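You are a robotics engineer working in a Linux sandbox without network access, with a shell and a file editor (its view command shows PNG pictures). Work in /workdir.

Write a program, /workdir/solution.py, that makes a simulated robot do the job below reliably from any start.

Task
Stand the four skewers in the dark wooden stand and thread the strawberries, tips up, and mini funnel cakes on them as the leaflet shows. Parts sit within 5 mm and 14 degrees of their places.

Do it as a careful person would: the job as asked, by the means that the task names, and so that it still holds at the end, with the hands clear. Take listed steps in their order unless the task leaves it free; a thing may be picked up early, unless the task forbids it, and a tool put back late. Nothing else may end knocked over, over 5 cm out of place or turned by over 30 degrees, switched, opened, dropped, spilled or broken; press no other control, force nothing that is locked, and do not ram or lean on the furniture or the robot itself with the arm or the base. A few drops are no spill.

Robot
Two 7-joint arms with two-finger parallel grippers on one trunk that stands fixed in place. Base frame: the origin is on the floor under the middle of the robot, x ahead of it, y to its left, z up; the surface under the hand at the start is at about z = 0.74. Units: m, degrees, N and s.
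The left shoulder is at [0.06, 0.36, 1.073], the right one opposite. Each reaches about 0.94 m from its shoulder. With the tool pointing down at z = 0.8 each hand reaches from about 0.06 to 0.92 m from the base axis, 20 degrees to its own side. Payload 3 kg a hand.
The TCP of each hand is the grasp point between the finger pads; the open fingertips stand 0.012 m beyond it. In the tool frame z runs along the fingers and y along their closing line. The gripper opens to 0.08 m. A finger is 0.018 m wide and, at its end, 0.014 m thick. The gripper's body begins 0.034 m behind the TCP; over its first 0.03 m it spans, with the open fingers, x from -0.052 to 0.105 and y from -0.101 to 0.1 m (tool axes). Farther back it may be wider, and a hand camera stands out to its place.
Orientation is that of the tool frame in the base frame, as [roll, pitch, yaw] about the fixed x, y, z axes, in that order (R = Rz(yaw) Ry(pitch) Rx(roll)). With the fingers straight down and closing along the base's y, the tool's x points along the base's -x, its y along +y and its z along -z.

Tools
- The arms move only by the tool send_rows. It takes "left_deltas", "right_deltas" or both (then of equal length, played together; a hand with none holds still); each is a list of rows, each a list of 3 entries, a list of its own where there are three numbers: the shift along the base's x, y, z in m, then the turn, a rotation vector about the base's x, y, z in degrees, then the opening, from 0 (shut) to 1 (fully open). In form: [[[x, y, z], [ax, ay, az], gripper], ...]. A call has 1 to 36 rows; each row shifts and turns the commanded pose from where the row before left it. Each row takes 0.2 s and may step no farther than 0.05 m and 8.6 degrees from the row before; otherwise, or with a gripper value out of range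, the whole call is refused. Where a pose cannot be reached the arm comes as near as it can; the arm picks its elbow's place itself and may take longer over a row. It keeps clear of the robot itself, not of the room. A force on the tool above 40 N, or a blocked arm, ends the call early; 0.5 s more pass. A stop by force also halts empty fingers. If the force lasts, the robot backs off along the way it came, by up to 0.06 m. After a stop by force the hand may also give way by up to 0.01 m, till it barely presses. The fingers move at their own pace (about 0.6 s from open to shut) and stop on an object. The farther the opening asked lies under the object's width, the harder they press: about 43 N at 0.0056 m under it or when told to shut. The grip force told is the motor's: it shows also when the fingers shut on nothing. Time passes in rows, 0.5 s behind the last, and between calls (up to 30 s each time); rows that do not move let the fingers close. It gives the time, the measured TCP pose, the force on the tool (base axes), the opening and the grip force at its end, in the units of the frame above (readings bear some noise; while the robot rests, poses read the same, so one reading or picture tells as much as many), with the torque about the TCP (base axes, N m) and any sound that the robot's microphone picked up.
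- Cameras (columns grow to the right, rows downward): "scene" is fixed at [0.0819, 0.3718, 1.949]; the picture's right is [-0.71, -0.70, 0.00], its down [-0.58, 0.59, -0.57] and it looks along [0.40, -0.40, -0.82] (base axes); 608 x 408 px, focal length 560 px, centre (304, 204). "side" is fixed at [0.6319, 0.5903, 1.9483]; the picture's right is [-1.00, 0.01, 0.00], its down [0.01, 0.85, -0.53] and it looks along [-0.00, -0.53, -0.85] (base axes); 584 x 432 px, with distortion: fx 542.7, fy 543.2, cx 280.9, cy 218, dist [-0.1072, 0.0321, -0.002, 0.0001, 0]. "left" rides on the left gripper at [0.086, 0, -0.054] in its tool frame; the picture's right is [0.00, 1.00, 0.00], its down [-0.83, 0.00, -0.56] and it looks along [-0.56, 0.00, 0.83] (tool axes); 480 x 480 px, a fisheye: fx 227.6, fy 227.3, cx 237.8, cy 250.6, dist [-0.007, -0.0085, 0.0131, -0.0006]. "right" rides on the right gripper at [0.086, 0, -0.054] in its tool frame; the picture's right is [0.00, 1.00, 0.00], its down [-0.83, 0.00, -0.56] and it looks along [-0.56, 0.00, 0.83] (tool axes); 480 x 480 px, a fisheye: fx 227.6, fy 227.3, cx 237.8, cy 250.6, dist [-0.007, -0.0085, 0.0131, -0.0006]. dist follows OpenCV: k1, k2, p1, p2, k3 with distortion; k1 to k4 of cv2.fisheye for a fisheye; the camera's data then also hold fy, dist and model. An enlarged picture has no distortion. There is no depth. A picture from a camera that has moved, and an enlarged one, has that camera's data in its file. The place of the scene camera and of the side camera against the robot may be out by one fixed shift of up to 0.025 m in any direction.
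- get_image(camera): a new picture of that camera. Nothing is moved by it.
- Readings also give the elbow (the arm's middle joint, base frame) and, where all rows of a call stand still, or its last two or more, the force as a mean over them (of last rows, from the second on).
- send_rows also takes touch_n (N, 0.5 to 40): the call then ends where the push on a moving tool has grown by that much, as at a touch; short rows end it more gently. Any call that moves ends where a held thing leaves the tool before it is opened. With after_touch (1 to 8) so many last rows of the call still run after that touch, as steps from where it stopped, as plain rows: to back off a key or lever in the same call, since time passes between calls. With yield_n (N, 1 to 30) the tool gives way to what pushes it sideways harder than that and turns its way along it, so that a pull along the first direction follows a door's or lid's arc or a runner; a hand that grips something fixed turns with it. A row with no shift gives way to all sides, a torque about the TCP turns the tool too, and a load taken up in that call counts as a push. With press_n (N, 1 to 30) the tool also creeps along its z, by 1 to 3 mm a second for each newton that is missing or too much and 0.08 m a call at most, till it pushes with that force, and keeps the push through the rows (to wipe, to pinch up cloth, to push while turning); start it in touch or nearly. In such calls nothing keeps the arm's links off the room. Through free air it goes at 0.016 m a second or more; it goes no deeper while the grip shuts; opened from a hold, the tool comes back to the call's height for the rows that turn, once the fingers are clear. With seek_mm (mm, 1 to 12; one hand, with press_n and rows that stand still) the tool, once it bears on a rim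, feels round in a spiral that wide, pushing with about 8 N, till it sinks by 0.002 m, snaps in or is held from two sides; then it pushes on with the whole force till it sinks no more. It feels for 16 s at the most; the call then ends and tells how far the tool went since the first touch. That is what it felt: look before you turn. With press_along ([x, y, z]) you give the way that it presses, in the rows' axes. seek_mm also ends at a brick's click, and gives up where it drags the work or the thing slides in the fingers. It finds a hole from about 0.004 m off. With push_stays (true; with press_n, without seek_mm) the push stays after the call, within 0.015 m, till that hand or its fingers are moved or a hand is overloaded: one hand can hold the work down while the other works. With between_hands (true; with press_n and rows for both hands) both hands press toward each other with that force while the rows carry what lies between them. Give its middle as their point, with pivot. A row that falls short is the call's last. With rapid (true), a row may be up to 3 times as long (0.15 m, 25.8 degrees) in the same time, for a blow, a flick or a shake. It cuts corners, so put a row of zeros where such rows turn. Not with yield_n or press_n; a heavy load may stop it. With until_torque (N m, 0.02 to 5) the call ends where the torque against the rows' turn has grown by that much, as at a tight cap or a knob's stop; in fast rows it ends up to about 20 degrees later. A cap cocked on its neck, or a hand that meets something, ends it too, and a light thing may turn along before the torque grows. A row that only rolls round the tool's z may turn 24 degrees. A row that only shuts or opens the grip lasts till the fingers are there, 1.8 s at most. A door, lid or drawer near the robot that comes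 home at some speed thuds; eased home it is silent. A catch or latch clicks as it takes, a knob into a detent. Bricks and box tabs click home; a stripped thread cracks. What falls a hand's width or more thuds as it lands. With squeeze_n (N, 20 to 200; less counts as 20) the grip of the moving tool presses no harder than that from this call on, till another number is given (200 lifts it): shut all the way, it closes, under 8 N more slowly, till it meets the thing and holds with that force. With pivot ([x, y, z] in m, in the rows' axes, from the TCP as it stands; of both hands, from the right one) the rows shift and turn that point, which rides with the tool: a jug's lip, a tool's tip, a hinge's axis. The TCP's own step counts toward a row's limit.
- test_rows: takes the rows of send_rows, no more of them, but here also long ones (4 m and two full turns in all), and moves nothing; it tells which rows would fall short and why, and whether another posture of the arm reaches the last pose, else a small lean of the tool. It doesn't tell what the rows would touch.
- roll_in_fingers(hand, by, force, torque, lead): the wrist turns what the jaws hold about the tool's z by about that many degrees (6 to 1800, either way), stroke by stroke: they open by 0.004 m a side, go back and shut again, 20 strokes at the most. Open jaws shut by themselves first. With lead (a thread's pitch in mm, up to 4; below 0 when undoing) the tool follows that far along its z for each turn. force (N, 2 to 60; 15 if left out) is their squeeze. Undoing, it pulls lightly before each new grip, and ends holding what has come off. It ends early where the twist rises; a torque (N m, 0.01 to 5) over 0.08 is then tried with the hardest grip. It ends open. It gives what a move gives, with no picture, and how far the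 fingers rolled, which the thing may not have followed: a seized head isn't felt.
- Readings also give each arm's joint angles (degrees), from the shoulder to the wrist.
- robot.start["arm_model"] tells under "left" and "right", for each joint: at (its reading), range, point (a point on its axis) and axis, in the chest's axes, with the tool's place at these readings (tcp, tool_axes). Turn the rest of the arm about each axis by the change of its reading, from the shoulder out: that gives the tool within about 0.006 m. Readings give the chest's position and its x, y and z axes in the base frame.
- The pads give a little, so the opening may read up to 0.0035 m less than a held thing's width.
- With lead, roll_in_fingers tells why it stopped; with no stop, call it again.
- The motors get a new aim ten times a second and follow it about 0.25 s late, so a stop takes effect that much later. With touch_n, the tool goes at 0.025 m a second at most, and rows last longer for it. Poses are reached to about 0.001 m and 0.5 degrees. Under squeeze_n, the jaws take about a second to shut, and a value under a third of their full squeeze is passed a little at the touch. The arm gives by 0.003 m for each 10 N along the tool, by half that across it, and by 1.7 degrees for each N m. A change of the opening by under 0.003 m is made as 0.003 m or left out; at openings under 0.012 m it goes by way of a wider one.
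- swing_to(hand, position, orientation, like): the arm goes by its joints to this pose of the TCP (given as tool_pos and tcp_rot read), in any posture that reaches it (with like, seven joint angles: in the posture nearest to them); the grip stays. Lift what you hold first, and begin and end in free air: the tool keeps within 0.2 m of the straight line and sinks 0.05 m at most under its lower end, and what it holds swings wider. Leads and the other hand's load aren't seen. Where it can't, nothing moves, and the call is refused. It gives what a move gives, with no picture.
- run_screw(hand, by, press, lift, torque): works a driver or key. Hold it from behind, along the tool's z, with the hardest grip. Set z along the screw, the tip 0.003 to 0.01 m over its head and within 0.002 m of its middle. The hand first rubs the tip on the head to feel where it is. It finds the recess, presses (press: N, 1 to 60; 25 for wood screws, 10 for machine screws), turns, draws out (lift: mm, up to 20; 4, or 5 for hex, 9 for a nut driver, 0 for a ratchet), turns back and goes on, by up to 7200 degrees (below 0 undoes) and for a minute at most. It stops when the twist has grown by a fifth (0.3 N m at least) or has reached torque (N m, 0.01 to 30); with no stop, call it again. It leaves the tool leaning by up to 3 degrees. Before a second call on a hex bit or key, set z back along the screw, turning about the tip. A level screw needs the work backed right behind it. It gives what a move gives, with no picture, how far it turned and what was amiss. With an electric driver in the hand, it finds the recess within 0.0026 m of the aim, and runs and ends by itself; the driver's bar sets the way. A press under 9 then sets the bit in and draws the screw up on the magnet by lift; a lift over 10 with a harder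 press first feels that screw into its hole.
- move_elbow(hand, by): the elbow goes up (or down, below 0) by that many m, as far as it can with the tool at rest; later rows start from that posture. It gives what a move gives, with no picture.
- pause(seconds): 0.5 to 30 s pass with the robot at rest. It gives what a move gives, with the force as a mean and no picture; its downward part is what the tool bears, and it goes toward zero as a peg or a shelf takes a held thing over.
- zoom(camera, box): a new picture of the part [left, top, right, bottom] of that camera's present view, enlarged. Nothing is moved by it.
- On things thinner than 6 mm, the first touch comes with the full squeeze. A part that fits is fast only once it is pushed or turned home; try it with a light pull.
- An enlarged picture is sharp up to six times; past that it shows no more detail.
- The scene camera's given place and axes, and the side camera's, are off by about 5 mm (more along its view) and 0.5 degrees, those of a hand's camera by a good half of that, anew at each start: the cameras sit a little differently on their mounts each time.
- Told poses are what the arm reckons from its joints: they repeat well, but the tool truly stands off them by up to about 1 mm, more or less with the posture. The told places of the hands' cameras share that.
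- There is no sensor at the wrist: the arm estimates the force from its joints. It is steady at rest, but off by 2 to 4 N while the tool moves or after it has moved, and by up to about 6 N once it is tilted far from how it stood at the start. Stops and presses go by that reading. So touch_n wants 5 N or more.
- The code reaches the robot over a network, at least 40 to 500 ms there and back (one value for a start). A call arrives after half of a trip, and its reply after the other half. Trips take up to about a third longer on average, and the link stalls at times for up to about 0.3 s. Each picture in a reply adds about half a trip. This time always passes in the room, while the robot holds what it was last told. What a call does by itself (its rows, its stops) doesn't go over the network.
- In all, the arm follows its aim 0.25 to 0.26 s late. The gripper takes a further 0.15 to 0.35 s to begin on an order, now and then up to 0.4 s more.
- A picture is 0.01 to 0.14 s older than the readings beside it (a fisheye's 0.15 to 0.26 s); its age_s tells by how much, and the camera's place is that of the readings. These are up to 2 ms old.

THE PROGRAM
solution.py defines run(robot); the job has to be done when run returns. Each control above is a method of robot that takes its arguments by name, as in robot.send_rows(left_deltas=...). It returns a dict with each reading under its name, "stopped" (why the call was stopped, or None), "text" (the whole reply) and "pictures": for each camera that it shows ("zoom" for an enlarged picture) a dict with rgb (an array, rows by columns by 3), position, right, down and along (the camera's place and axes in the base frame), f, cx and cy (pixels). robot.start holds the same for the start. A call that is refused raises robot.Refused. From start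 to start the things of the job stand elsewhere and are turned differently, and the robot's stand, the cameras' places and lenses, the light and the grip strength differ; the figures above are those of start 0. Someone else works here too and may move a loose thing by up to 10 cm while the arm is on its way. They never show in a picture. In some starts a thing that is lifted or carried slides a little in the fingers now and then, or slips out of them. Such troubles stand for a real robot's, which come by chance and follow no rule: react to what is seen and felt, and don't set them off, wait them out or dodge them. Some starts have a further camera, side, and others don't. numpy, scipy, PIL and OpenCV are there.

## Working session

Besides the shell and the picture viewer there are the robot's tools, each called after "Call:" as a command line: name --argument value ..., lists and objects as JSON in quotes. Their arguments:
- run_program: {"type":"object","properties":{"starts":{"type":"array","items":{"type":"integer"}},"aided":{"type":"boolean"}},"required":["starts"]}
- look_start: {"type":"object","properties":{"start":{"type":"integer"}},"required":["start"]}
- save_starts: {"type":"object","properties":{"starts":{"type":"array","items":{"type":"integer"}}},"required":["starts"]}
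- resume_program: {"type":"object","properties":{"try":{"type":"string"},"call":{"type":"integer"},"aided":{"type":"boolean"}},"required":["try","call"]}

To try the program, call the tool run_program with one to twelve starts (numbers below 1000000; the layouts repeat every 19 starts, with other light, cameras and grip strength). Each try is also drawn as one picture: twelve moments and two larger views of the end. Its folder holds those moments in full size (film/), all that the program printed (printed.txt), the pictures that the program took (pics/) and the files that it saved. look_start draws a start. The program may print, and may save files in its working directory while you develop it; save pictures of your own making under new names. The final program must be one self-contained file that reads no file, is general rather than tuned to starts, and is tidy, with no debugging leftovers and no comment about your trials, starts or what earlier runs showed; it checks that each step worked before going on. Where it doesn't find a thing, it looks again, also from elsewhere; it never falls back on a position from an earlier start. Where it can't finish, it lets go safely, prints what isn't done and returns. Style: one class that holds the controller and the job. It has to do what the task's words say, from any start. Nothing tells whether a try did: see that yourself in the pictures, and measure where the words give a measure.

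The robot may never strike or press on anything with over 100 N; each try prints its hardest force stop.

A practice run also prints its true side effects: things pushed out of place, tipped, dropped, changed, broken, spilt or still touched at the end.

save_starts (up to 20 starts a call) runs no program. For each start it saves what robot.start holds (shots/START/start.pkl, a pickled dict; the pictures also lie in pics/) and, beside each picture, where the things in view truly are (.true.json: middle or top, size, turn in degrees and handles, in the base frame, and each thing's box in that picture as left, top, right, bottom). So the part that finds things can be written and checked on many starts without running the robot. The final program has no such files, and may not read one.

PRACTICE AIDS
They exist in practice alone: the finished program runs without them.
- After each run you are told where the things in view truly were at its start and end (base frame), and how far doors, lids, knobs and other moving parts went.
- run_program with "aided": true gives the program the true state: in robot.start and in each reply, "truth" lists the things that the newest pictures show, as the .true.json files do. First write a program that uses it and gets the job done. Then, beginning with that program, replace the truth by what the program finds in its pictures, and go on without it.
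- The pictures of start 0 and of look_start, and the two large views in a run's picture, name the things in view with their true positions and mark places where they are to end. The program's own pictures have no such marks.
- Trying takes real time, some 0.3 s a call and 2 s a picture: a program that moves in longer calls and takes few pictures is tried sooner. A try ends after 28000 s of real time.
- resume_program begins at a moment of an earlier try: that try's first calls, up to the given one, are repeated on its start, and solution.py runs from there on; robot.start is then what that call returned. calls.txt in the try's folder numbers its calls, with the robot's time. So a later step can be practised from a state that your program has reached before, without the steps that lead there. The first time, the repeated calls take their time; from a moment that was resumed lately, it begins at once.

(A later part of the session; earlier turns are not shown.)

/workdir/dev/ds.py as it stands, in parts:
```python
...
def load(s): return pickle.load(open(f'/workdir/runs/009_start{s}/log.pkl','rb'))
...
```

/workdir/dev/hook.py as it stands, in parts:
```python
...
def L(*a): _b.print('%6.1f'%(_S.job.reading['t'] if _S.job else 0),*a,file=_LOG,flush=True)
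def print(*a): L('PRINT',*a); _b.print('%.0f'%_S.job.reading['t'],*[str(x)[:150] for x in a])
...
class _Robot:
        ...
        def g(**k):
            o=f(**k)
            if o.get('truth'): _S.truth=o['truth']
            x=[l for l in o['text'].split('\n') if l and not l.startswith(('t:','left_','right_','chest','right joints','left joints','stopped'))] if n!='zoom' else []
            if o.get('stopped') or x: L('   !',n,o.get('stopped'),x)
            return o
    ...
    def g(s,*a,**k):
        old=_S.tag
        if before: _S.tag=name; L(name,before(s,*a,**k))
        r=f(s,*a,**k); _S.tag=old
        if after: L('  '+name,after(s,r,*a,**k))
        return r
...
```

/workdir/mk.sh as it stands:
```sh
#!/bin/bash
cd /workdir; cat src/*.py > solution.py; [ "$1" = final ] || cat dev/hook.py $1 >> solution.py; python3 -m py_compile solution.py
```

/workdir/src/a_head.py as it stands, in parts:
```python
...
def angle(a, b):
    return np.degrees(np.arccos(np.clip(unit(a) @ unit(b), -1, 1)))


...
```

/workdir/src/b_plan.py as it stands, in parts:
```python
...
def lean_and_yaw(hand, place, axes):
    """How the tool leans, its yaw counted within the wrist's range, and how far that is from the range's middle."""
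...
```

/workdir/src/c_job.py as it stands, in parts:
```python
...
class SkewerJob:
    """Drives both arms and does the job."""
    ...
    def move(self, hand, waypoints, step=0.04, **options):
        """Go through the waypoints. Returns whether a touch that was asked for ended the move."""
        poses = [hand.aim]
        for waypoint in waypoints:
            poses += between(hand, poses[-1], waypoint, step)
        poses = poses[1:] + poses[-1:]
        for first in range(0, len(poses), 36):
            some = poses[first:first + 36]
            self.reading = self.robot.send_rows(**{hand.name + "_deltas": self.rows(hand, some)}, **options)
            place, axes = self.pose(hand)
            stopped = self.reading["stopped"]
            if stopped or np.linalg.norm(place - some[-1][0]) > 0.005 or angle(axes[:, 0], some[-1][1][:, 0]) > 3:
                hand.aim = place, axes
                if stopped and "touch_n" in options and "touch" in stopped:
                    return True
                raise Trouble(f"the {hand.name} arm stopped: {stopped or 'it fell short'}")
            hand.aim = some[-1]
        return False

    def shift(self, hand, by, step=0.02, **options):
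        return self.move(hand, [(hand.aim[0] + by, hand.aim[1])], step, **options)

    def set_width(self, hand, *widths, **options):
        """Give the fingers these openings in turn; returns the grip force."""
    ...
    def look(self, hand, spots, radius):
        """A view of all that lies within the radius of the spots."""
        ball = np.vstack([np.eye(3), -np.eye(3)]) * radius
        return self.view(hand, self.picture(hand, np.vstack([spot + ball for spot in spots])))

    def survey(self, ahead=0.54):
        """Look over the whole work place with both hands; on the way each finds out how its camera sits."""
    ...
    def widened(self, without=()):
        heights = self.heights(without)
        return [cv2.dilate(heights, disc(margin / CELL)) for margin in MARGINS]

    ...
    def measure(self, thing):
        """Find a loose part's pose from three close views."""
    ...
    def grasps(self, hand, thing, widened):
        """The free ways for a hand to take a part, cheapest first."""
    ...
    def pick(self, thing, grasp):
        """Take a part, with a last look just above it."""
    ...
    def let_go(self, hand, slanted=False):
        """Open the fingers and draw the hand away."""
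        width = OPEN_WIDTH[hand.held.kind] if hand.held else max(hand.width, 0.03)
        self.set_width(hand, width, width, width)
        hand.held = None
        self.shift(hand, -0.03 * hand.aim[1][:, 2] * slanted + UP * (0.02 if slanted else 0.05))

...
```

```bash
cd /workdir; cat runs/011_start3/log.txt; cut -c1-130 runs/011_start8/log.txt
```

```text
A dt 1.64 mean -0.02 sd 0.28 38.5:38.1 38.4:38.1 38.3:38.1 38.2:38.1 38.1:38.1 38.0:38.1 37.9:38.1 37.8:38.1 37.7:38.1 37.6:38.1 37.5:37.4 37.4:37.4 37.3:37.4 37.2:37.4 37.1:37.6 37.0:36.6 36.9:36.6 36.8:36.6 36.7:36.6 36.6:36.6 36.5:36.6 36.4:36.6 36.3:36.6 36.2:35.7 36.1:35.7 36.0:35.7 35.9:35.7
Asame dt 1.71 mean -0.27 sd 0.15 37.0:36.6 37.0:36.6 37.0:36.6 37.0:36.6 37.0:36.6 37.0:36.6 37.0:36.8 37.0:36.8 37.0:36.8 37.0:36.8 37.0:37.0 37.0:37.0
C dt 2.31 mean 0.05 sd 0.32 38.5:38.9 38.4:38.9 38.3:37.9 38.2:37.9 38.1:37.9 38.0:37.9 37.9:37.9 37.8:37.9 37.7:37.9 37.6:37.9 37.5:37.9 37.4:37.9 37.3:37.0 37.2:37.0 37.1:37.0 37.0:37.0 36.9:37.0 36.8:37.0 36.7:37.0 36.6:37.0 36.5:37.0 36.4:37.0 36.3:35.8 36.2:35.8 36.1:35.8 36.0:35.8 35.9:35.8
D dt 1.45 mean 0.06 sd 0.27 38.5:38.9 38.4:38.9 38.3:37.9 38.2:37.9 38.1:37.9 38.0:37.9 37.9:37.9 37.8:38.1 37.7:38.1 37.6:38.1 37.5:38.1 37.4:37.0 37.3:37.1 37.2:37.1 37.1:37.1 37.0:37.0 36.9:37.0 36.8:37.0 36.7:36.5 36.6:36.5 36.5:36.5 36.4:36.5 36.3:36.5 36.2:36.6 36.1:36.0 36.0:36.0 35.9:36.0
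E dt 2.11 mean 0.11 sd 1.11 38.5:38.9 38.4:37.9 38.3:39.8 38.2:39.8 38.1:39.8 38.0:37.0 37.9:37.0 37.8:37.0 37.7:37.0 37.6:37.0 37.5:37.8 37.4:36.6 37.3:36.6 37.2:37.6 37.1:37.4 37.0:38.6 36.9:38.6 36.8:38.6 36.7:36.5 36.6:35.4 36.5:36.2 36.4:38.1 36.3:38.1 36.2:35.0 36.1:35.0 36.0:35.0 35.9:35.0
B dt 1.65 mean 0.03 sd 0.30 38.5:38.1 38.4:38.2 38.3:38.2 38.2:38.1 38.1:38.1 38.0:38.1 37.9:38.1 37.8:38.1 37.7:38.1 37.6:37.8 37.5:37.4 37.4:37.6 37.3:37.6 37.2:37.8 37.1:36.6 37.0:36.6 36.9:36.6 36.8:36.6 36.7:36.6 36.6:36.5 36.5:36.5 36.4:36.5 36.3:36.5 36.2:36.5 36.1:36.5 36.0:36.5 35.9:35.4
B8 dt 1.84 mean -0.10 sd 0.26 38.5:38.4 38.4:38.4 38.3:38.4 38.2:38.4 38.1:38.4 38.0:38.4 37.9:37.4 37.8:37.4 37.7:37.4 37.6:37.4 37.5:37.4 37.4:37.4 37.3:37.4 37.2:37.4 37.1:37.4 37.0:37.4 36.9:36.5 36.8:36.5 36.7:36.5 36.6:36.5 36.5:36.2 36.4:36.2 36.3:35.8 36.2:35.8 36.1:35.8 36.0:35.8 35.9:35.8
F dt 0.97 mean 0.40 sd 0.80 40.0:39.8 39.8:39.8 39.6:39.8 39.4:39.8 39.2:39.8 39.0:39.8 38.8:39.8 38.6:39.8 38.4:39.8 38.2:39.8 38.0:36.8 37.8:36.8 37.6:36.8 37.4:36.8 37.2:36.8 37.0:36.8 36.8:36.8 36.6:36.8 36.4:36.8 36.2:36.8 36.0:36.8 35.8:36.8 35.6:36.8 35.4:36.8 35.2:36.8
F2 dt 0.99 mean 0.28 sd 0.83 40.0:39.8 39.3:39.8 38.6:39.8 37.9:36.8 37.2:36.8 36.5:36.8 35.8:36.8 35.1:36.8 34.4:33.8 33.7:33.8 33.0:33.8 32.3:33.8 31.6:30.7 30.9:30.7 30.2:30.7
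F3 dt 0.97 mean 0.40 sd 0.80 40.0:39.8 39.8:39.8 39.6:39.8 39.4:39.8 39.2:39.8 39.0:39.8 38.8:39.8 38.6:39.8 38.4:39.8 38.2:39.8 38.0:36.8 37.8:36.8 37.6:36.8 37.4:36.8 37.2:36.8 37.0:36.8 36.8:36.8 36.6:36.8 36.4:36.8 36.2:36.8 36.0:36.8 35.8:36.8 35.6:36.8 35.4:36.8 35.2:36.8
ramp dt 2.72 mean 0.85 sd 1.05 38.5:39.8 38.3:39.8 38.1:39.8 37.9:36.8 37.7:38.7 37.5:38.7 37.3:38.7 37.1:38.7 36.9:35.8 36.7:37.8 36.5:37.8 36.3:37.8 36.1:37.8 35.9:34.7
up dt 1.74 mean -0.03 sd 0.27 38.5:38.7 38.3:37.8 38.1:37.8 37.9:37.8 37.7:37.8 37.5:37.8 37.3:37.1 37.1:37.1 36.9:37.1 36.7:36.2 36.5:36.3 36.3:36.3 36.1:36.3 35.9:36.3
A dt 1.70 mean 0.08 sd 0.40 38.5:40.0 38.4:38.4 38.3:38.4 38.2:38.4 38.1:38.4 38.0:38.4 37.9:38.4 37.8:37.4 37.7:37.4 37.6:37.4 37
Asame dt 1.64 mean 0.25 sd 0.15 37.0:37.4 37.0:37.4 37.0:37.4 37.0:37.4 37.0:37.4 37.0:37.4 37.0:37.1 37.0:37.1 37.0:37.1 37.0:37.
C dt 2.34 mean -0.03 sd 0.26 38.5:38.1 38.4:38.1 38.3:38.1 38.2:38.1 38.1:38.1 38.0:38.1 37.9:38.1 37.8:38.1 37.7:38.1 37.6:37.1 3
D dt 1.48 mean -0.10 sd 0.25 38.5:38.1 38.4:38.1 38.3:38.1 38.2:38.1 38.1:38.1 38.0:37.8 37.9:37.8 37.8:37.8 37.7:37.4 37.6:37.4 3
E dt 1.86 mean 0.00 sd 0.32 38.5:38.7 38.4:38.7 38.3:38.7 38.2:37.8 38.1:37.8 38.0:38.1 37.9:38.1 37.8:38.1 37.7:38.1 37.6:37.1 37
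B dt 1.76 mean 0.07 sd 0.32 38.5:38.4 38.4:38.4 38.3:38.4 38.2:38.4 38.1:38.4 38.0:38.4 37.9:38.4 37.8:37.4 37.7:37.4 37.6:37.4 37
B8 dt 1.80 mean -0.06 sd 0.29 38.5:38.4 38.4:38.4 38.3:38.4 38.2:38.4 38.1:38.4 38.0:38.4 37.9:38.4 37.8:37.4 37.7:37.4 37.6:37.4 
F dt 0.96 mean 0.48 sd 0.84 40.0:40.0 39.8:40.0 39.6:40.0 39.4:40.0 39.2:40.0 39.0:40.0 38.8:40.0 38.6:40.0 38.4:40.0 38.2:40.0 38
F2 dt 1.08 mean 0.41 sd 0.82 40.0:40.0 39.3:40.0 38.6:40.0 37.9:36.8 37.2:36.8 36.5:36.8 35.8:36.8 35.1:36.8 34.4:33.9 33.7:33.9 3
F3 dt 0.99 mean 0.48 sd 0.84 40.0:40.0 39.8:40.0 39.6:40.0 39.4:40.0 39.2:40.0 39.0:40.0 38.8:40.0 38.6:40.0 38.4:40.0 38.2:40.0 3
ramp dt 2.80 mean 0.85 sd 1.10 38.5:40.0 38.3:40.0 38.1:36.8 37.9:39.0 37.7:39.0 37.5:39.0 37.3:39.0 37.1:39.0 36.9:35.8 36.7:37.8
up dt 1.71 mean -0.11 sd 0.36 38.5:39.0 38.3:37.8 38.1:37.8 37.9:37.8 37.7:37.8 37.5:37.8 37.3:36.8 37.1:37.1 36.9:37.1 36.7:37.1 
```

```bash
cd /workdir; cat > dev/e9.py <<'E'
def run(robot):
    rng=np.random.default_rng(1); out=[]
    def sw(*ws,dz=0,**k):
        r=robot.send_rows(right_deltas=[[[0,0,dz if i==0 else 0],[0,0,0],w/80] for i,w in enumerate(ws)],**k); return r['right_grip_width']*1000,r['t']
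    cur,t=sw(45,45); ask=45
    for var,sq in (('one',200),('one',20),('move',20)):
        for i in range(90):
            d=rng.uniform(1.2,9)*(1 if cur<38 else -1 if cur>46 else rng.choice([-1,1])); w=cur+d
            new,t1=sw(w,w,dz=(0.0003*(-1)**i if var=='move' else 0),squeeze_n=sq)
            out.append((var,sq,ask,cur,w,new,t1-t)); cur,t,ask=new,t1,w
    pickle.dump(out,open('o.pkl','wb'))
E
cat dev/base.py dev/e9.py > solution.py
```

```text
(no output)
```

Call:
run_program --starts '[3]' --aided true

```text
start 3: the program ran to its end; ended at 334 s after 271 calls; force stops 0; side effects: none; picture: runs/012_start3/film.png
truly, at the start (base frame, m): bamboo skewer middle [0.55, 0.075, 0.818], turned -90.0 degrees; cored strawberry middle [0.592, 0.445, 0.756], turned -7.0 degrees; mini funnel cake middle [0.472, -0.238, 0.748], turned 162.0 degrees; cored strawberry middle [0.558, 0.166, 0.769], turned -137.0 degrees; bamboo skewer middle [0.55, 0.005, 0.818], turned -90.0 degrees; mini funnel cake middle [0.573, -0.35, 0.76], turned -94.0 degrees; cored strawberry middle [0.582, 0.29, 0.769], turned 159.0 degrees; mini funnel cake middle [0.592, -0.487, 0.748], turned -79.0 degrees; bamboo skewer middle [0.55, -0.065, 0.818], turned -90.0 degrees; mini funnel cake middle [0.608, -0.246, 0.76], turned 80.0 degrees; cored strawberry middle [0.733, 0.371, 0.769], turned 167.0 degrees; mini funnel cake middle [0.78, -0.38, 0.76], turned 33.0 degrees; bamboo skewer middle [0.55, -0.135, 0.818], turned -90.0 degrees; cored strawberry middle [0.652, 0.308, 0.769], turned 33.0 degrees; mini funnel cake middle [0.78, -0.273, 0.76], turned -48.0 degrees; cored strawberry middle [0.659, 0.38, 0.769], turned 17.0 degrees
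truly, at the end (base frame, m): bamboo skewer middle [0.55, 0.075, 0.818], turned -90.0 degrees; cored strawberry middle [0.592, 0.445, 0.756], turned -7.0 degrees; mini funnel cake middle [0.472, -0.238, 0.748], turned 162.0 degrees; cored strawberry middle [0.558, 0.166, 0.769], turned -137.0 degrees; bamboo skewer middle [0.55, 0.005, 0.818], turned -90.0 degrees; mini funnel cake middle [0.573, -0.35, 0.76], turned -94.0 degrees; cored strawberry middle [0.582, 0.29, 0.769], turned 159.0 degrees; mini funnel cake middle [0.592, -0.487, 0.748], turned -79.0 degrees; bamboo skewer middle [0.55, -0.065, 0.818], turned -90.0 degrees; mini funnel cake middle [0.608, -0.246, 0.76], turned 80.0 degrees; cored strawberry middle [0.733, 0.371, 0.769], turned 167.0 degrees; mini funnel cake middle [0.78, -0.38, 0.76], turned 33.0 degrees; bamboo skewer middle [0.55, -0.135, 0.818], turned -90.0 degrees; cored strawberry middle [0.652, 0.308, 0.769], turned 33.0 degrees; mini funnel cake middle [0.78, -0.273, 0.76], turned -48.0 degrees; cored strawberry middle [0.659, 0.38, 0.769], turned 17.0 degrees
```

```bash
cd /workdir; python3 - <<'E'
import pickle,numpy as np
o=pickle.load(open('runs/012_start3/o.pkl','rb'))
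for k in range(3):
    q=np.array([x[2:] for x in o[90*k:90*k+90]]); d=q[:,2]-q[:,1]; m=q[:,3]-q[:,1]; i=np.argsort(abs(d))
    print(o[90*k][:2],' '.join('%.1f>%.1f'%(d[j],m[j]) for j in i))
print(np.unique(np.round([x[5] for x in o],1)))
E
```

```text
('one', 200) 1.2>0.0 -1.3>0.0 -1.4>0.0 -1.4>0.0 -1.5>0.0 -1.7>0.0 1.8>0.0 -1.8>0.0 2.0>3.0 -2.1>-3.1 -2.3>-2.9 -2.4>-2.9 -2.5>-3.0 -2.5>-3.1 -2.6>-3.0 2.7>3.1 2.7>2.9 2.7>3.0 -2.8>-2.9 2.9>3.1 -3.1>-3.0 3.1>3.0 3.2>3.0 -3.2>-3.0 -3.2>-3.0 3.4>3.0 3.4>3.0 -3.4>-3.1 3.6>4.0 3.6>3.8 3.9>4.0 4.1>4.2 4.3>4.0 -4.3>-4.2 4.4>4.0 -4.5>-5.0 -4.5>-5.1 -4.5>-4.9 4.7>5.1 -4.8>-5.1 4.9>4.9 -5.0>-5.0 5.0>5.0 5.2>5.0 5.2>4.9 5.2>4.9 5.2>5.1 -5.3>-4.9 5.4>5.0 -5.4>-5.1 5.5>5.1 5.8>6.1 -5.8>-6.0 6.0>6.0 -6.1>-6.0 -6.1>-6.1 6.1>6.0 -6.2>-5.9 -6.2>-5.9 -6.3>-6.1 6.5>7.1 -6.6>-6.1 6.6>7.0 -6.8>-7.0 -6.9>-6.9 -6.9>-6.9 -7.1>-7.1 -7.2>-7.0 7.2>6.9 -7.3>-7.1 -7.3>-7.0 7.5>7.0 7.5>7.1 -7.6>-8.0 7.6>8.0 -7.6>-8.0 -7.7>-8.0 7.7>8.0 7.9>8.0 7.9>8.0 8.0>8.0 -8.0>-8.0 -8.1>-8.0 -8.2>-8.0 8.4>8.0 8.4>8.0 -8.6>-8.9 8.7>9.0 8.8>9.0 -9.0>-9.0
('one', 20) 1.3>0.0 -1.4>0.0 -1.5>0.0 -1.8>-2.8 1.8>3.0 -2.1>-2.9 2.2>3.1 -2.2>-3.0 -2.2>-3.0 -2.2>-3.0 -2.4>-2.9 2.4>3.0 -2.4>-3.0 2.6>3.0 -2.7>-3.0 2.7>3.1 2.8>3.1 -2.8>-3.1 -2.9>-3.0 -2.9>-3.1 -3.0>-3.1 -3.4>-2.9 -3.4>-3.0 3.4>3.1 3.4>4.0 3.5>3.1 3.5>4.0 3.6>4.0 3.7>4.0 4.0>4.0 -4.2>-4.0 -4.2>-4.0 4.2>4.0 -4.3>-4.0 4.3>4.0 4.5>4.0 4.7>5.2 -4.7>-4.9 4.7>5.0 4.8>5.1 4.9>4.9 -5.0>-5.0 5.0>5.0 -5.1>-4.9 -5.1>-5.0 -5.1>-5.0 5.2>5.0 5.3>5.0 5.3>4.9 5.3>5.1 -5.4>-5.0 -5.7>-5.9 -5.7>-5.9 -5.8>-6.0 -5.9>-6.1 5.9>6.1 -5.9>-5.9 -5.9>-5.9 -6.1>-6.1 -6.1>-6.1 -6.2>-6.1 -6.4>-6.1 6.5>5.9 6.6>7.0 -6.8>-7.1 6.9>7.0 -6.9>-7.1 7.0>6.8 7.1>7.1 7.1>7.0 7.1>7.0 7.2>6.9 7.3>6.8 7.3>6.9 -7.4>-6.0 7.4>7.1 7.5>8.0 7.8>8.0 7.8>8.0 -7.9>-6.1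 -8.3>-8.2 8.4>8.0 -8.5>-9.0 -8.7>-8.2 -8.7>-9.1 -8.8>-9.0 8.8>8.9 -8.8>-8.9 8.9>8.9 -9.0>-9.1
('move', 20) -1.2>0.0 -1.4>0.0 1.4>0.0 1.4>0.0 1.4>0.0 -1.5>0.0 1.5>0.0 1.6>0.0 1.6>0.0 -1.7>0.0 1.7>0.0 -1.7>0.0 -1.7>0.0 -1.7>0.0 -1.8>0.0 1.8>3.0 1.9>3.1 1.9>3.1 1.9>3.0 2.0>2.9 2.1>3.1 2.1>2.9 2.1>3.1 2.2>2.8 -2.2>-2.9 -2.3>-3.1 2.4>2.9 -2.5>-2.9 -2.5>-2.8 -2.6>-2.8 -2.7>-3.0 2.7>3.0 2.8>3.1 -2.9>-3.1 3.2>3.1 3.3>2.9 -3.3>-3.1 3.4>4.0 -3.4>-2.9 -3.7>-4.0 -3.8>-4.0 3.9>4.0 4.0>4.0 4.2>4.0 -4.2>-3.8 -4.2>-4.2 -4.4>-4.0 4.5>4.0 -4.5>-4.0 4.5>5.1 4.7>5.1 4.8>4.9 -5.1>-4.9 5.4>5.0 -5.5>-5.2 5.5>6.1 -5.6>-5.0 -5.7>-6.1 -5.7>-6.1 -5.8>-5.9 -5.9>-5.9 -5.9>-6.1 6.0>5.9 -6.1>-6.1 6.1>6.0 -6.2>-5.9 6.2>5.9 6.3>5.9 6.4>6.0 -6.4>-6.1 7.0>7.0 7.0>7.1 7.1>6.9 7.3>7.0 7.4>7.1 7.5>8.0 -7.5>-6.0 -7.6>-5.9 7.7>8.0 7.7>8.0 -7.8>-8.2 -8.0>-8.9 8.1>8.0 -8.3>-9.0 -8.4>-9.0 -8.6>-8.2 -8.6>-9.0 -8.6>-8.2 -8.7>-8.9 8.9>9.0
[29.3 29.4 29.9 31.4 31.7 32.  32.3 33.  33.3 33.8 33.9 34.9 35.  35.4
 35.7 36.  36.3 36.5 36.6 36.8 37.  37.3 37.4 37.6 37.8 37.9 38.1 38.2
 38.4 38.9 39.  39.4 39.5 39.7 39.8 40.  40.3 40.5 40.6 40.8 41.  41.3
 41.4 41.6 41.8 41.9 42.2 42.4 42.6 42.7 42.9 43.  43.4 43.5 44.  44.3
 44.5 45.  45.3 45.4 45.6 45.8 45.9 46.1 46.2 46.4 46.6 46.9 47.  47.4
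 47.7 48.  48.3 48.6 49.  49.4 49.8 49.9 50.2 50.4 50.6 51.  51.4 51.5
 52.  52.6 53. ]
```

```bash
cd /workdir; cat > dev/e9.py <<'E'
def run(robot):
    f=open('log.txt','w')
    def sw(*ws,dz=0,**k):
        r=robot.send_rows(right_deltas=[[[0,0,dz*(-1)**i],[0,0,0],w/80] for i,w in enumerate(ws)],**k); return r['right_grip_width']*1000,r['t']
    cur,t=sw(42,42)
    for name,pat,dz,sq in (('a',(4,8,4,0),3e-4,20),('b',(8,0),3e-4,20),('c',(8,8,0,0),3e-4,20),('d',(8,0),0,20),('e',(5,0),0,20),('f',(3,0),0,20),('g',(8,0),3e-4,200),('h',(3,6,3,0),3e-4,20),('i',(3,0),3e-4,20),('j',(8.5,0,0),0,20),('k',(3,6,9,6,3,0),3e-4,200),('l',(6,0),3e-4,20)):
        o=[]; t0=t
        for i in range(12):
            if abs(cur-42)>2: cur,t=sw(42,42)
            new,t=sw(*[cur+p for p in pat],cur,dz=dz,squeeze_n=sq); o.append(new-cur); cur=new
        print(name,pat,dz,sq,'%.1fs'%((t-t0)/12),' '.join('%.1f'%x for x in o),file=f,flush=True)
E
cat dev/base.py dev/e9.py > solution.py
```

```text
(no output)
```

Call:
run_program --starts '[3,8,0]' --aided true

```text
start 3: the program ran to its end; ended at 298 s after 154 calls; force stops 0; side effects: none; picture: runs/013_start3/film.png
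truly, at the start (base frame, m): bamboo skewer middle [0.55, 0.075, 0.818], turned -90.0 degrees; cored strawberry middle [0.592, 0.445, 0.756], turned -7.0 degrees; mini funnel cake middle [0.472, -0.238, 0.748], turned 162.0 degrees; cored strawberry middle [0.558, 0.166, 0.769], turned -137.0 degrees; bamboo skewer middle [0.55, 0.005, 0.818], turned -90.0 degrees; mini funnel cake middle [0.573, -0.35, 0.76], turned -94.0 degrees; cored strawberry middle [0.582, 0.29, 0.769], turned 159.0 degrees; mini funnel cake middle [0.592, -0.487, 0.748], turned -79.0 degrees; bamboo skewer middle [0.55, -0.065, 0.818], turned -90.0 degrees; mini funnel cake middle [0.608, -0.246, 0.76], turned 80.0 degrees; cored strawberry middle [0.733, 0.371, 0.769], turned 167.0 degrees; mini funnel cake middle [0.78, -0.38, 0.76], turned 33.0 degrees; bamboo skewer middle [0.55, -0.135, 0.818], turned -90.0 degrees; cored strawberry middle [0.652, 0.308, 0.769], turned 33.0 degrees; mini funnel cake middle [0.78, -0.273, 0.76], turned -48.0 degrees; cored strawberry middle [0.659, 0.38, 0.769], turned 17.0 degrees
truly, at the end (base frame, m): bamboo skewer middle [0.55, 0.075, 0.818], turned -90.0 degrees; cored strawberry middle [0.592, 0.445, 0.756], turned -7.0 degrees; mini funnel cake middle [0.472, -0.238, 0.748], turned 162.0 degrees; cored strawberry middle [0.558, 0.166, 0.769], turned -137.0 degrees; bamboo skewer middle [0.55, 0.005, 0.818], turned -90.0 degrees; mini funnel cake middle [0.573, -0.35, 0.76], turned -94.0 degrees; cored strawberry middle [0.582, 0.29, 0.769], turned 159.0 degrees; mini funnel cake middle [0.592, -0.487, 0.748], turned -79.0 degrees; bamboo skewer middle [0.55, -0.065, 0.818], turned -90.0 degrees; mini funnel cake middle [0.608, -0.246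, 0.76], turned 80.0 degrees; cored strawberry middle [0.733, 0.371, 0.769], turned 167.0 degrees; mini funnel cake middle [0.78, -0.38, 0.76], turned 33.0 degrees; bamboo skewer middle [0.55, -0.135, 0.818], turned -90.0 degrees; cored strawberry middle [0.652, 0.308, 0.769], turned 33.0 degrees; mini funnel cake middle [0.78, -0.273, 0.76], turned -48.0 degrees; cored strawberry middle [0.659, 0.38, 0.769], turned 17.0 degrees

start 8: the program ran to its end; ended at 283 s after 151 calls; force stops 0; side effects: none; picture: runs/013_start8/film.png
truly, at the start (base frame, m): bamboo skewer middle [0.55, -0.125, 0.818], turned -90.0 degrees; cored strawberry middle [0.604, 0.079, 0.769], turned 176.0 degrees; mini funnel cake middle [0.507, -0.441, 0.76], turned -32.0 degrees; cored strawberry middle [0.457, -0.011, 0.756], turned -100.0 degrees; bamboo skewer middle [0.55, -0.195, 0.818], turned -90.0 degrees; mini funnel cake middle [0.556, -0.516, 0.76], turned -90.0 degrees; cored strawberry middle [0.601, 0.181, 0.769], turned 134.0 degrees; mini funnel cake middle [0.582, -0.675, 0.755], turned 55.0 degrees; bamboo skewer middle [0.55, -0.265, 0.818], turned -90.0 degrees; mini funnel cake middle [0.684, -0.512, 0.76], turned 126.0 degrees; cored strawberry middle [0.629, 0.024, 0.769], turned 170.0 degrees; mini funnel cake middle [0.788, -0.54, 0.76], turned 31.0 degrees; bamboo skewer middle [0.55, -0.335, 0.818], turned -90.0 degrees; cored strawberry middle [0.79, 0.029, 0.769], turned -150.0 degrees; mini funnel cake middle [0.724, -0.622, 0.76], turned 163.0 degrees; cored strawberry middle [0.69, 0.087, 0.769], turned 50.0 degrees
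truly, at the end (base frame, m): bamboo skewer middle [0.55, -0.125, 0.818], turned -90.0 degrees; cored strawberry middle [0.604, 0.079, 0.769], turned 176.0 degrees; mini funnel cake middle [0.507, -0.441, 0.76], turned -32.0 degrees; cored strawberry middle [0.457, -0.011, 0.756], turned -100.0 degrees; bamboo skewer middle [0.55, -0.195, 0.818], turned -90.0 degrees; mini funnel cake middle [0.556, -0.516, 0.76], turned -90.0 degrees; cored strawberry middle [0.601, 0.181, 0.769], turned 134.0 degrees; mini funnel cake middle [0.582, -0.675, 0.755], turned 55.0 degrees; bamboo skewer middle [0.55, -0.265, 0.818], turned -90.0 degrees; mini funnel cake middle [0.684, -0.512, 0.76], turned 126.0 degrees; cored strawberry middle [0.629, 0.024, 0.769], turned 170.0 degrees; mini funnel cake middle [0.788, -0.54, 0.76], turned 31.0 degrees; bamboo skewer middle [0.55, -0.335, 0.818], turned -90.0 degrees; cored strawberry middle [0.79, 0.029, 0.769], turned -150.0 degrees; mini funnel cake middle [0.724, -0.622, 0.76], turned 163.0 degrees; cored strawberry middle [0.69, 0.087, 0.769], turned 50.0 degrees

start 0: the program ran to its end; ended at 331 s after 152 calls; force stops 0; side effects: none; picture: runs/013_start0/film.png
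truly, at the start (base frame, m): bamboo skewer middle [0.6, -0.075, 0.818], turned -90.0 degrees; cored strawberry middle [0.533, 0.02, 0.763], turned -136.0 degrees; mini funnel cake middle [0.516, -0.332, 0.748], turned -105.0 degrees; cored strawberry middle [0.621, 0.041, 0.769], turned 99.0 degrees; bamboo skewer middle [0.6, -0.145, 0.818], turned -90.0 degrees; mini funnel cake middle [0.588, -0.445, 0.76], turned -175.0 degrees; cored strawberry middle [0.64, 0.246, 0.769], turned -172.0 degrees; mini funnel cake middle [0.652, -0.533, 0.76], turned -157.0 degrees; bamboo skewer middle [0.6, -0.215, 0.818], turned -90.0 degrees; mini funnel cake middle [0.666, -0.423, 0.76], turned 102.0 degrees; cored strawberry middle [0.842, 0.081, 0.769], turned 72.0 degrees; mini funnel cake middle [0.843, -0.496, 0.76], turned -36.0 degrees; bamboo skewer middle [0.6, -0.285, 0.818], turned -90.0 degrees; cored strawberry middle [0.683, 0.046, 0.769], turned -7.0 degrees; mini funnel cake middle [0.737, -0.597, 0.76], turned -48.0 degrees; cored strawberry middle [0.767, 0.141, 0.769], turned -138.0 degrees
truly, at the end (base frame, m): bamboo skewer middle [0.6, -0.075, 0.818], turned -90.0 degrees; cored strawberry middle [0.533, 0.02, 0.763], turned -136.0 degrees; mini funnel cake middle [0.516, -0.332, 0.748], turned -105.0 degrees; cored strawberry middle [0.621, 0.041, 0.769], turned 99.0 degrees; bamboo skewer middle [0.6, -0.145, 0.818], turned -90.0 degrees; mini funnel cake middle [0.588, -0.445, 0.76], turned -175.0 degrees; cored strawberry middle [0.64, 0.246, 0.769], turned -172.0 degrees; mini funnel cake middle [0.652, -0.533, 0.76], turned -157.0 degrees; bamboo skewer middle [0.6, -0.215, 0.818], turned -90.0 degrees; mini funnel cake middle [0.666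, -0.423, 0.76], turned 102.0 degrees; cored strawberry middle [0.842, 0.081, 0.769], turned 72.0 degrees; mini funnel cake middle [0.843, -0.496, 0.76], turned -36.0 degrees; bamboo skewer middle [0.6, -0.285, 0.818], turned -90.0 degrees; cored strawberry middle [0.683, 0.046, 0.769], turned -7.0 degrees; mini funnel cake middle [0.737, -0.597, 0.76], turned -48.0 degrees; cored strawberry middle [0.767, 0.141, 0.769], turned -138.0 degrees
```

```bash
cd /workdir; cat runs/013_start*/log.txt | sort -s -k1,1
```

```text
a (4, 8, 4, 0) 0.0003 20 2.3s 0.0 0.0 0.4 0.0 0.0 0.0 0.0 0.0 -0.2 0.0 0.0 0.0
a (4, 8, 4, 0) 0.0003 20 2.0s 0.0 0.0 0.0 0.0 0.0 0.0 0.0 -0.9 -0.2 -0.2 0.0 0.0
a (4, 8, 4, 0) 0.0003 20 2.1s 0.0 0.0 0.0 0.0 0.0 0.0 0.0 0.0 0.0 0.0 0.0 0.0
b (8, 0) 0.0003 20 2.0s 0.2 0.0 0.2 -0.2 0.0 0.4 0.0 0.0 0.3 -0.2 0.0 0.0
b (8, 0) 0.0003 20 2.6s 0.0 -0.9 -1.0 -1.0 -0.9 -1.0 -1.0 -0.9 0.0 -1.2 0.0 -1.1
b (8, 0) 0.0003 20 1.8s 0.0 0.0 0.0 0.0 0.3 0.0 0.0 0.0 0.4 0.0 0.0 0.0
c (8, 8, 0, 0) 0.0003 20 2.6s 0.0 0.0 0.0 0.0 0.0 0.0 0.0 0.0 0.0 0.2 0.2 0.4
c (8, 8, 0, 0) 0.0003 20 2.9s 0.0 -0.9 0.0 -0.9 -1.1 -1.0 -0.9 -1.1 -0.2 -1.0 -0.9 -1.0
c (8, 8, 0, 0) 0.0003 20 2.2s 0.0 0.0 0.0 0.0 -0.4 0.0 -0.3 0.0 0.0 0.0 0.0 0.0
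d (8, 0) 0 20 2.2s 0.4 0.2 0.0 -0.2 0.0 0.0 0.0 -0.1 0.0 0.3 0.0 0.0
d (8, 0) 0 20 2.3s -0.2 0.0 -1.1 -1.0 -0.2 -0.9 -0.9 1.2 -0.3 -0.1 -1.0 -1.0
d (8, 0) 0 20 1.8s 0.0 0.0 0.0 0.0 0.0 0.0 0.0 -0.3 0.0 0.3 0.3 0.0
e (5, 0) 0 20 2.0s 0.0 0.0 0.0 -0.2 0.0 0.0 0.0 0.0 0.0 0.0 0.0 0.0
e (5, 0) 0 20 1.8s 0.0 0.0 0.0 0.0 0.0 0.0 0.0 0.0 0.0 0.0 0.0 -0.4
e (5, 0) 0 20 1.8s 0.0 0.0 0.0 0.0 0.0 0.0 0.0 0.0 0.0 0.0 0.0 0.0
f (3, 0) 0 20 1.9s 0.0 0.0 0.0 0.0 0.0 0.0 0.0 0.0 0.0 0.0 0.0 -0.3
f (3, 0) 0 20 1.7s 0.0 0.0 0.1 0.0 0.0 0.0 0.0 0.0 -0.1 0.0 0.0 0.0
f (3, 0) 0 20 1.7s 0.0 0.0 0.0 0.0 0.0 0.0 0.0 0.0 0.0 0.0 0.0 0.0
g (8, 0) 0.0003 200 2.1s 0.0 0.0 0.0 0.0 0.0 0.0 0.0 0.0 0.0 0.0 0.0 0.0
g (8, 0) 0.0003 200 1.8s 0.0 0.0 0.0 0.0 0.0 0.0 0.0 0.0 0.0 0.0 0.0 0.0
g (8, 0) 0.0003 200 1.8s 0.0 0.0 0.0 0.0 0.0 0.0 0.0 0.0 0.0 0.0 0.0 0.0
h (3, 6, 3, 0) 0.0003 20 2.8s -1.0 -1.2 -0.2 -0.9 -1.2 0.4 0.0 -1.2 -0.9 0.2 -1.0 -0.9
h (3, 6, 3, 0) 0.0003 20 1.8s 0.0 0.0 0.0 0.0 0.0 0.0 0.0 0.0 0.0 0.0 0.0 0.0
h (3, 6, 3, 0) 0.0003 20 2.2s 1.3 1.0 0.0 0.0 0.9 1.3 1.0 0.9 1.3 1.0 0.9 1.3
i (3, 0) 0.0003 20 1.9s 0.0 0.0 -0.2 0.0 0.0 0.0 0.0 0.0 0.0 0.0 -0.4 0.0
i (3, 0) 0.0003 20 1.7s 0.0 0.0 0.0 0.0 0.0 0.0 0.0 0.0 0.0 0.0 0.0 0.0
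i (3, 0) 0.0003 20 1.7s 0.0 0.0 0.0 0.0 0.0 0.0 0.0 0.0 0.0 0.0 0.0 0.0
j (8.5, 0, 0) 0 20 2.5s 0.0 0.0 0.0 0.4 0.0 0.4 0.0 0.0 0.0 0.0 0.0 0.0
j (8.5, 0, 0) 0 20 2.3s 0.0 0.0 -0.2 0.0 0.0 0.2 -0.2 -1.0 -0.9 0.0 0.0 0.0
j (8.5, 0, 0) 0 20 2.0s -0.3 0.3 0.0 0.0 0.0 0.0 0.0 0.0 0.0 0.0 0.0 0.0
k (3, 6, 9, 6, 3, 0) 0.0003 200 2.3s 0.0 0.0 0.0 0.0 0.0 0.0 0.0 0.0 0.0 0.0 0.0 0.0
k (3, 6, 9, 6, 3, 0) 0.0003 200 2.2s 0.0 0.0 0.0 0.0 0.0 0.0 0.0 0.0 0.0 0.0 0.0 0.0
k (3, 6, 9, 6, 3, 0) 0.0003 200 2.2s 0.0 0.3 0.0 0.0 0.0 0.0 0.0 0.0 0.0 0.0 0.0 0.0
l (6, 0) 0.0003 20 2.9s 0.4 -0.2 -1.0 -0.9 -1.2 -1.0 0.4 -1.1 -1.0 1.8 -0.9 -1.2
l (6, 0) 0.0003 20 1.9s 0.0 0.0 0.0 0.0 0.0 0.0 0.0 0.0 0.0 0.0 0.0 0.0
l (6, 0) 0.0003 20 2.2s 1.0 1.0 -0.3 0.9 1.0 1.0 0.9 1.0 -0.3 0.9 1.0 1.0
```

```bash
cd /workdir
cat > dev/x1.py <<'E'

class _Done(Exception): pass
def _grip(s,hand,kind):
    W=lambda:s.reading[hand.name+'_grip_width']
    top={'berry':0.0385,'cake':0.054}[kind]; out=[]
    s.set_width(hand,top+0.004,top+0.004,squeeze_n=20)
    for i in range(9):
        w=W()-0.004; F=[s.set_width(hand,w,w)]; ws=[W()]
        if F[0]>8: out.append('%.1f KICK %.1f %.1f'%(w*1000,W()*1000,F[0])); break
        for _ in range(3): F.append(s.set_width(hand,w)); ws.append(W())
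        o='%.1f>%.1f:%s'%(w*1000,W()*1000,','.join('%.1f'%f for f in F))
        if max(F)>8: out.append(o+' KICK'); break
        if np.mean(F)>0.2:
            def z():
                s.look(hand,[hand.aim[0]],0.03); return min((t['centre'] for t in _S.truth if kind in t['name']),key=lambda c:np.linalg.norm(c-hand.aim[0]))[2]
            z0=z(); s.shift(hand,UP*0.012,0.012); s.robot.pause(seconds=2); o+=' lift %.0f F %.1f'%((z()-z0)*1000,s.reading[hand.name+'_grip_force']); s.shift(hand,-UP*0.012,0.004)
        out.append(o); w=W()+0.003; s.set_width(hand,w,w)
    L('EXP',kind,' | '.join(out)); raise _Done
SkewerJob.grip=_grip
def _run(s):
    s.survey()
    for t in list(s.loose):
        if t.kind=='skewer': continue
        try:
            s.measure(t); w=s.widened([t]); g=min((g for h in s.hands for g in s.grasps(h,t,w)[:1]),key=lambda g:g.cost)
            L('EXP tilt %.0f'%angle(t.axis,UP),g.key); s.pick(t,g)
        except _Done:
            h=g.hand; h.held=t; s.let_go(h,True)
        except Trouble as e: L('EXP',e); s.let_go(g.hand,True)
SkewerJob.run=_run
E
sed -i 's/np.linalg.norm(place - some\[-1\]\[0\]) > 0.005 or angle(axes\[:, 0\], some\[-1\]\[1\]\[:, 0\]) > 3:/np.linalg.norm(place - some[-1][0]) > 0.005 or angle(axes[:, 0], some[-1][1][:, 0]) > 3:/; s/"touch" in stopped/"as much as was asked" in stopped/' src/c_job.py
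python3 - <<'E'
p='/workdir/dev/hook.py'; s=open(p).read()
s=s.replace("def run(robot):","""_mvv=SkewerJob.move
def _move(s,h,wp,*a,**k):
    try: return _mvv(s,h,wp,*a,**k)
    except Trouble as e:
        L('MOVEFAIL',h.name,wp[-1][0]*1000,lean_and_yaw(h,*wp[-1]),'at',h.aim[0]*1000,lean_and_yaw(h,*h.aim),s.reading[h.name+'_joint angles'] if h.name+'_joint angles' in s.reading else '',s.reading[h.name+'_force'],s.reading['text'][-700:].replace('\\n',' ; ')); raise
SkewerJob.move=_move
def run(robot):""")
open(p,'w').write(s)
E
./mk.sh dev/x1.py
```

```text
(no output)
```

Call:
run_program --starts '[0,2,3,8]' --aided true

```text
start 0: the program ran to its end; ended at 887 s after 663 calls; force stops 0; side effects: skewer berry broken; skewer berry broken; skewer cake broken; skewer berry broken; skewer cake broken; skewer cake broken; picture: runs/014_start0/film.png
truly, at the start (base frame, m): bamboo skewer middle [0.6, -0.075, 0.818], turned -90.0 degrees; cored strawberry middle [0.533, 0.02, 0.763], turned -136.0 degrees; mini funnel cake middle [0.516, -0.332, 0.748], turned -105.0 degrees; cored strawberry middle [0.621, 0.041, 0.769], turned 99.0 degrees; bamboo skewer middle [0.6, -0.145, 0.818], turned -90.0 degrees; mini funnel cake middle [0.588, -0.445, 0.76], turned -175.0 degrees; cored strawberry middle [0.64, 0.246, 0.769], turned -172.0 degrees; mini funnel cake middle [0.652, -0.533, 0.76], turned -157.0 degrees; bamboo skewer middle [0.6, -0.215, 0.818], turned -90.0 degrees; mini funnel cake middle [0.666, -0.423, 0.76], turned 102.0 degrees; cored strawberry middle [0.842, 0.081, 0.769], turned 72.0 degrees; mini funnel cake middle [0.843, -0.496, 0.76], turned -36.0 degrees; bamboo skewer middle [0.6, -0.285, 0.818], turned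 -90.0 degrees; cored strawberry middle [0.683, 0.046, 0.769], turned -7.0 degrees; mini funnel cake middle [0.737, -0.597, 0.76], turned -48.0 degrees; cored strawberry middle [0.767, 0.141, 0.769], turned -138.0 degrees
truly, at the end (base frame, m): bamboo skewer middle [0.6, -0.075, 0.818], turned -90.0 degrees; cored strawberry middle [0.534, 0.019, 0.763], turned -137.0 degrees; mini funnel cake middle [0.517, -0.332, 0.748], turned -107.0 degrees; cored strawberry middle [0.622, 0.041, 0.769], turned 100.0 degrees; bamboo skewer middle [0.6, -0.145, 0.818], turned -90.0 degrees; mini funnel cake middle [0.589, -0.444, 0.76], turned -175.0 degrees; cored strawberry middle [0.639, 0.246, 0.769], turned -171.0 degrees; mini funnel cake middle [0.653, -0.533, 0.76], turned -160.0 degrees; bamboo skewer middle [0.6, -0.215, 0.818], turned -90.0 degrees; mini funnel cake middle [0.667, -0.423, 0.76], turned 103.0 degrees; cored strawberry middle [0.843, 0.081, 0.769], turned 75.0 degrees; mini funnel cake middle [0.843, -0.496, 0.76], turned -36.0 degrees; bamboo skewer middle [0.6, -0.285, 0.818], turned -90.0 degrees; cored strawberry middle [0.683, 0.046, 0.769], turned -7.0 degrees; mini funnel cake middle [0.738, -0.596, 0.76], turned -50.0 degrees; cored strawberry middle [0.766, 0.141, 0.769], turned -136.0 degrees
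Traceback (most recent call last):
  File "solution.py", line 1073, in run
    _S.job=SkewerJob(_Robot(robot)); _S.job.run()
                                     ~~~~~~~~~~^^
  File "solution.py", line 1101, in _run
    s.measure(t); w=s.widened([t]); g=min((g for h in s.hands for g in s.grasps(h,t,w)[:1]),key=lambda g:g.cost)
                                      ~~~^^^^^^^^^^^^^^^^^^^^^^^^^^^^^^^^^^^^^^^^^^^^^^^^^^^^^^^^^^^^^^^^^^^^^^^
ValueError: min() iterable argument is empty

start 2: the program ran to its end; ended at 710 s after 636 calls; force stops 0; side effects: skewer berry broken; skewer berry broken; skewer cake broken; skewer berry broken; skewer berry broken; skewer berry broken; picture: runs/014_start2/film.png
truly, at the start (base frame, m): bamboo skewer middle [0.55, 0.025, 0.818], turned -90.0 degrees; cored strawberry middle [0.485, 0.178, 0.763], turned 59.0 degrees; mini funnel cake middle [0.463, -0.22, 0.748], turned 159.0 degrees; cored strawberry middle [0.477, 0.082, 0.757], turned -48.0 degrees; bamboo skewer middle [0.55, -0.045, 0.818], turned -90.0 degrees; mini funnel cake middle [0.602, -0.373, 0.76], turned -23.0 degrees; cored strawberry middle [0.603, 0.366, 0.763], turned -56.0 degrees; mini funnel cake middle [0.609, -0.522, 0.756], turned 65.0 degrees; bamboo skewer middle [0.55, -0.115, 0.818], turned -90.0 degrees; mini funnel cake middle [0.72, -0.308, 0.76], turned -100.0 degrees; cored strawberry middle [0.767, 0.326, 0.769], turned -56.0 degrees; mini funnel cake middle [0.774, -0.43, 0.76], turned -64.0 degrees; bamboo skewer middle [0.55, -0.185, 0.818], turned -90.0 degrees; cored strawberry middle [0.624, 0.217, 0.769], turned 155.0 degrees; mini funnel cake middle [0.708, -0.52, 0.757], turned 67.0 degrees;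 cored strawberry middle [0.7, 0.169, 0.769], turned -17.0 degrees
truly, at the end (base frame, m): bamboo skewer middle [0.55, 0.025, 0.818], turned -90.0 degrees; cored strawberry middle [0.485, 0.177, 0.763], turned 58.0 degrees; mini funnel cake middle [0.463, -0.22, 0.748], turned 160.0 degrees; cored strawberry middle [0.477, 0.083, 0.757], turned -47.0 degrees; bamboo skewer middle [0.55, -0.045, 0.818], turned -90.0 degrees; mini funnel cake middle [0.596, -0.448, 0.76], turned -23.0 degrees; cored strawberry middle [0.602, 0.367, 0.763], turned -58.0 degrees; mini funnel cake middle [0.608, -0.523, 0.756], turned 67.0 degrees; bamboo skewer middle [0.55, -0.115, 0.818], turned -90.0 degrees; mini funnel cake middle [0.72, -0.307, 0.76], turned -100.0 degrees; cored strawberry middle [0.767, 0.326, 0.769], turned -56.0 degrees; mini funnel cake middle [0.773, -0.43, 0.76], turned -64.0 degrees; bamboo skewer middle [0.55, -0.185, 0.818], turned -90.0 degrees; cored strawberry middle [0.625, 0.217, 0.769], turned 157.0 degrees; mini funnel cake middle [0.708, -0.52, 0.756], turned 68.0 degrees; cored strawberry middle [0.7, 0.169, 0.769], turned -17.0 degrees

start 3: the program ran to its end; ended at 1110 s after 1050 calls; force stops 0; side effects: none; picture: runs/014_start3/film.png
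truly, at the start (base frame, m): bamboo skewer middle [0.55, 0.075, 0.818], turned -90.0 degrees; cored strawberry middle [0.592, 0.445, 0.756], turned -7.0 degrees; mini funnel cake middle [0.472, -0.238, 0.748], turned 162.0 degrees; cored strawberry middle [0.558, 0.166, 0.769], turned -137.0 degrees; bamboo skewer middle [0.55, 0.005, 0.818], turned -90.0 degrees; mini funnel cake middle [0.573, -0.35, 0.76], turned -94.0 degrees; cored strawberry middle [0.582, 0.29, 0.769], turned 159.0 degrees; mini funnel cake middle [0.592, -0.487, 0.748], turned -79.0 degrees; bamboo skewer middle [0.55, -0.065, 0.818], turned -90.0 degrees; mini funnel cake middle [0.608, -0.246, 0.76], turned 80.0 degrees; cored strawberry middle [0.733, 0.371, 0.769], turned 167.0 degrees; mini funnel cake middle [0.78, -0.38, 0.76], turned 33.0 degrees; bamboo skewer middle [0.55, -0.135, 0.818], turned -90.0 degrees; cored strawberry middle [0.652, 0.308, 0.769], turned 33.0 degrees; mini funnel cake middle [0.78, -0.273, 0.76], turned -48.0 degrees; cored strawberry middle [0.659, 0.38, 0.769], turned 17.0 degrees
truly, at the end (base frame, m): bamboo skewer middle [0.55, 0.075, 0.818], turned -90.0 degrees; cored strawberry middle [0.592, 0.446, 0.756], turned -7.0 degrees; mini funnel cake middle [0.472, -0.237, 0.748], turned 164.0 degrees; cored strawberry middle [0.557, 0.166, 0.769], turned -139.0 degrees; bamboo skewer middle [0.55, 0.005, 0.818], turned -90.0 degrees; mini funnel cake middle [0.574, -0.35, 0.76], turned -93.0 degrees; cored strawberry middle [0.582, 0.29, 0.769], turned 158.0 degrees; mini funnel cake middle [0.592, -0.487, 0.748], turned -77.0 degrees; bamboo skewer middle [0.55, -0.065, 0.818], turned -90.0 degrees; mini funnel cake middle [0.609, -0.246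, 0.76], turned 79.0 degrees; cored strawberry middle [0.733, 0.371, 0.769], turned 168.0 degrees; mini funnel cake middle [0.78, -0.381, 0.76], turned 31.0 degrees; bamboo skewer middle [0.55, -0.135, 0.818], turned -90.0 degrees; cored strawberry middle [0.652, 0.31, 0.769], turned 32.0 degrees; mini funnel cake middle [0.78, -0.273, 0.76], turned -48.0 degrees; cored strawberry middle [0.66, 0.38, 0.769], turned 18.0 degrees

start 8: the program ran to its end; ended at 1124 s after 1027 calls; force stops 0; side effects: none; picture: runs/014_start8/film.png
truly, at the start (base frame, m): bamboo skewer middle [0.55, -0.125, 0.818], turned -90.0 degrees; cored strawberry middle [0.604, 0.079, 0.769], turned 176.0 degrees; mini funnel cake middle [0.507, -0.441, 0.76], turned -32.0 degrees; cored strawberry middle [0.457, -0.011, 0.756], turned -100.0 degrees; bamboo skewer middle [0.55, -0.195, 0.818], turned -90.0 degrees; mini funnel cake middle [0.556, -0.516, 0.76], turned -90.0 degrees; cored strawberry middle [0.601, 0.181, 0.769], turned 134.0 degrees; mini funnel cake middle [0.582, -0.675, 0.755], turned 55.0 degrees; bamboo skewer middle [0.55, -0.265, 0.818], turned -90.0 degrees; mini funnel cake middle [0.684, -0.512, 0.76], turned 126.0 degrees; cored strawberry middle [0.629, 0.024, 0.769], turned 170.0 degrees; mini funnel cake middle [0.788, -0.54, 0.76], turned 31.0 degrees; bamboo skewer middle [0.55, -0.335, 0.818], turned -90.0 degrees; cored strawberry middle [0.79, 0.029, 0.769], turned -150.0 degrees; mini funnel cake middle [0.724, -0.622, 0.76], turned 163.0 degrees; cored strawberry middle [0.69, 0.087, 0.769], turned 50.0 degrees
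truly, at the end (base frame, m): bamboo skewer middle [0.55, -0.125, 0.818], turned -90.0 degrees; cored strawberry middle [0.604, 0.079, 0.769], turned 175.0 degrees; mini funnel cake middle [0.507, -0.441, 0.76], turned -32.0 degrees; cored strawberry middle [0.457, -0.011, 0.756], turned -101.0 degrees; bamboo skewer middle [0.55, -0.195, 0.818], turned -90.0 degrees; mini funnel cake middle [0.557, -0.516, 0.76], turned -92.0 degrees; cored strawberry middle [0.601, 0.181, 0.769], turned 134.0 degrees; mini funnel cake middle [0.582, -0.676, 0.755], turned 55.0 degrees; bamboo skewer middle [0.55, -0.265, 0.818], turned -90.0 degrees; mini funnel cake middle [0.685, -0.513, 0.76], turned 128.0 degrees; cored strawberry middle [0.63, 0.025, 0.769], turned 171.0 degrees; mini funnel cake middle [0.788, -0.54, 0.76], turned 29.0 degrees; bamboo skewer middle [0.55, -0.335, 0.818], turned -90.0 degrees; cored strawberry middle [0.79, 0.029, 0.769], turned -149.0 degrees; mini funnel cake middle [0.725, -0.622, 0.76], turned 160.0 degrees; cored strawberry middle [0.69, 0.087, 0.769], turned 54.0 degrees
```

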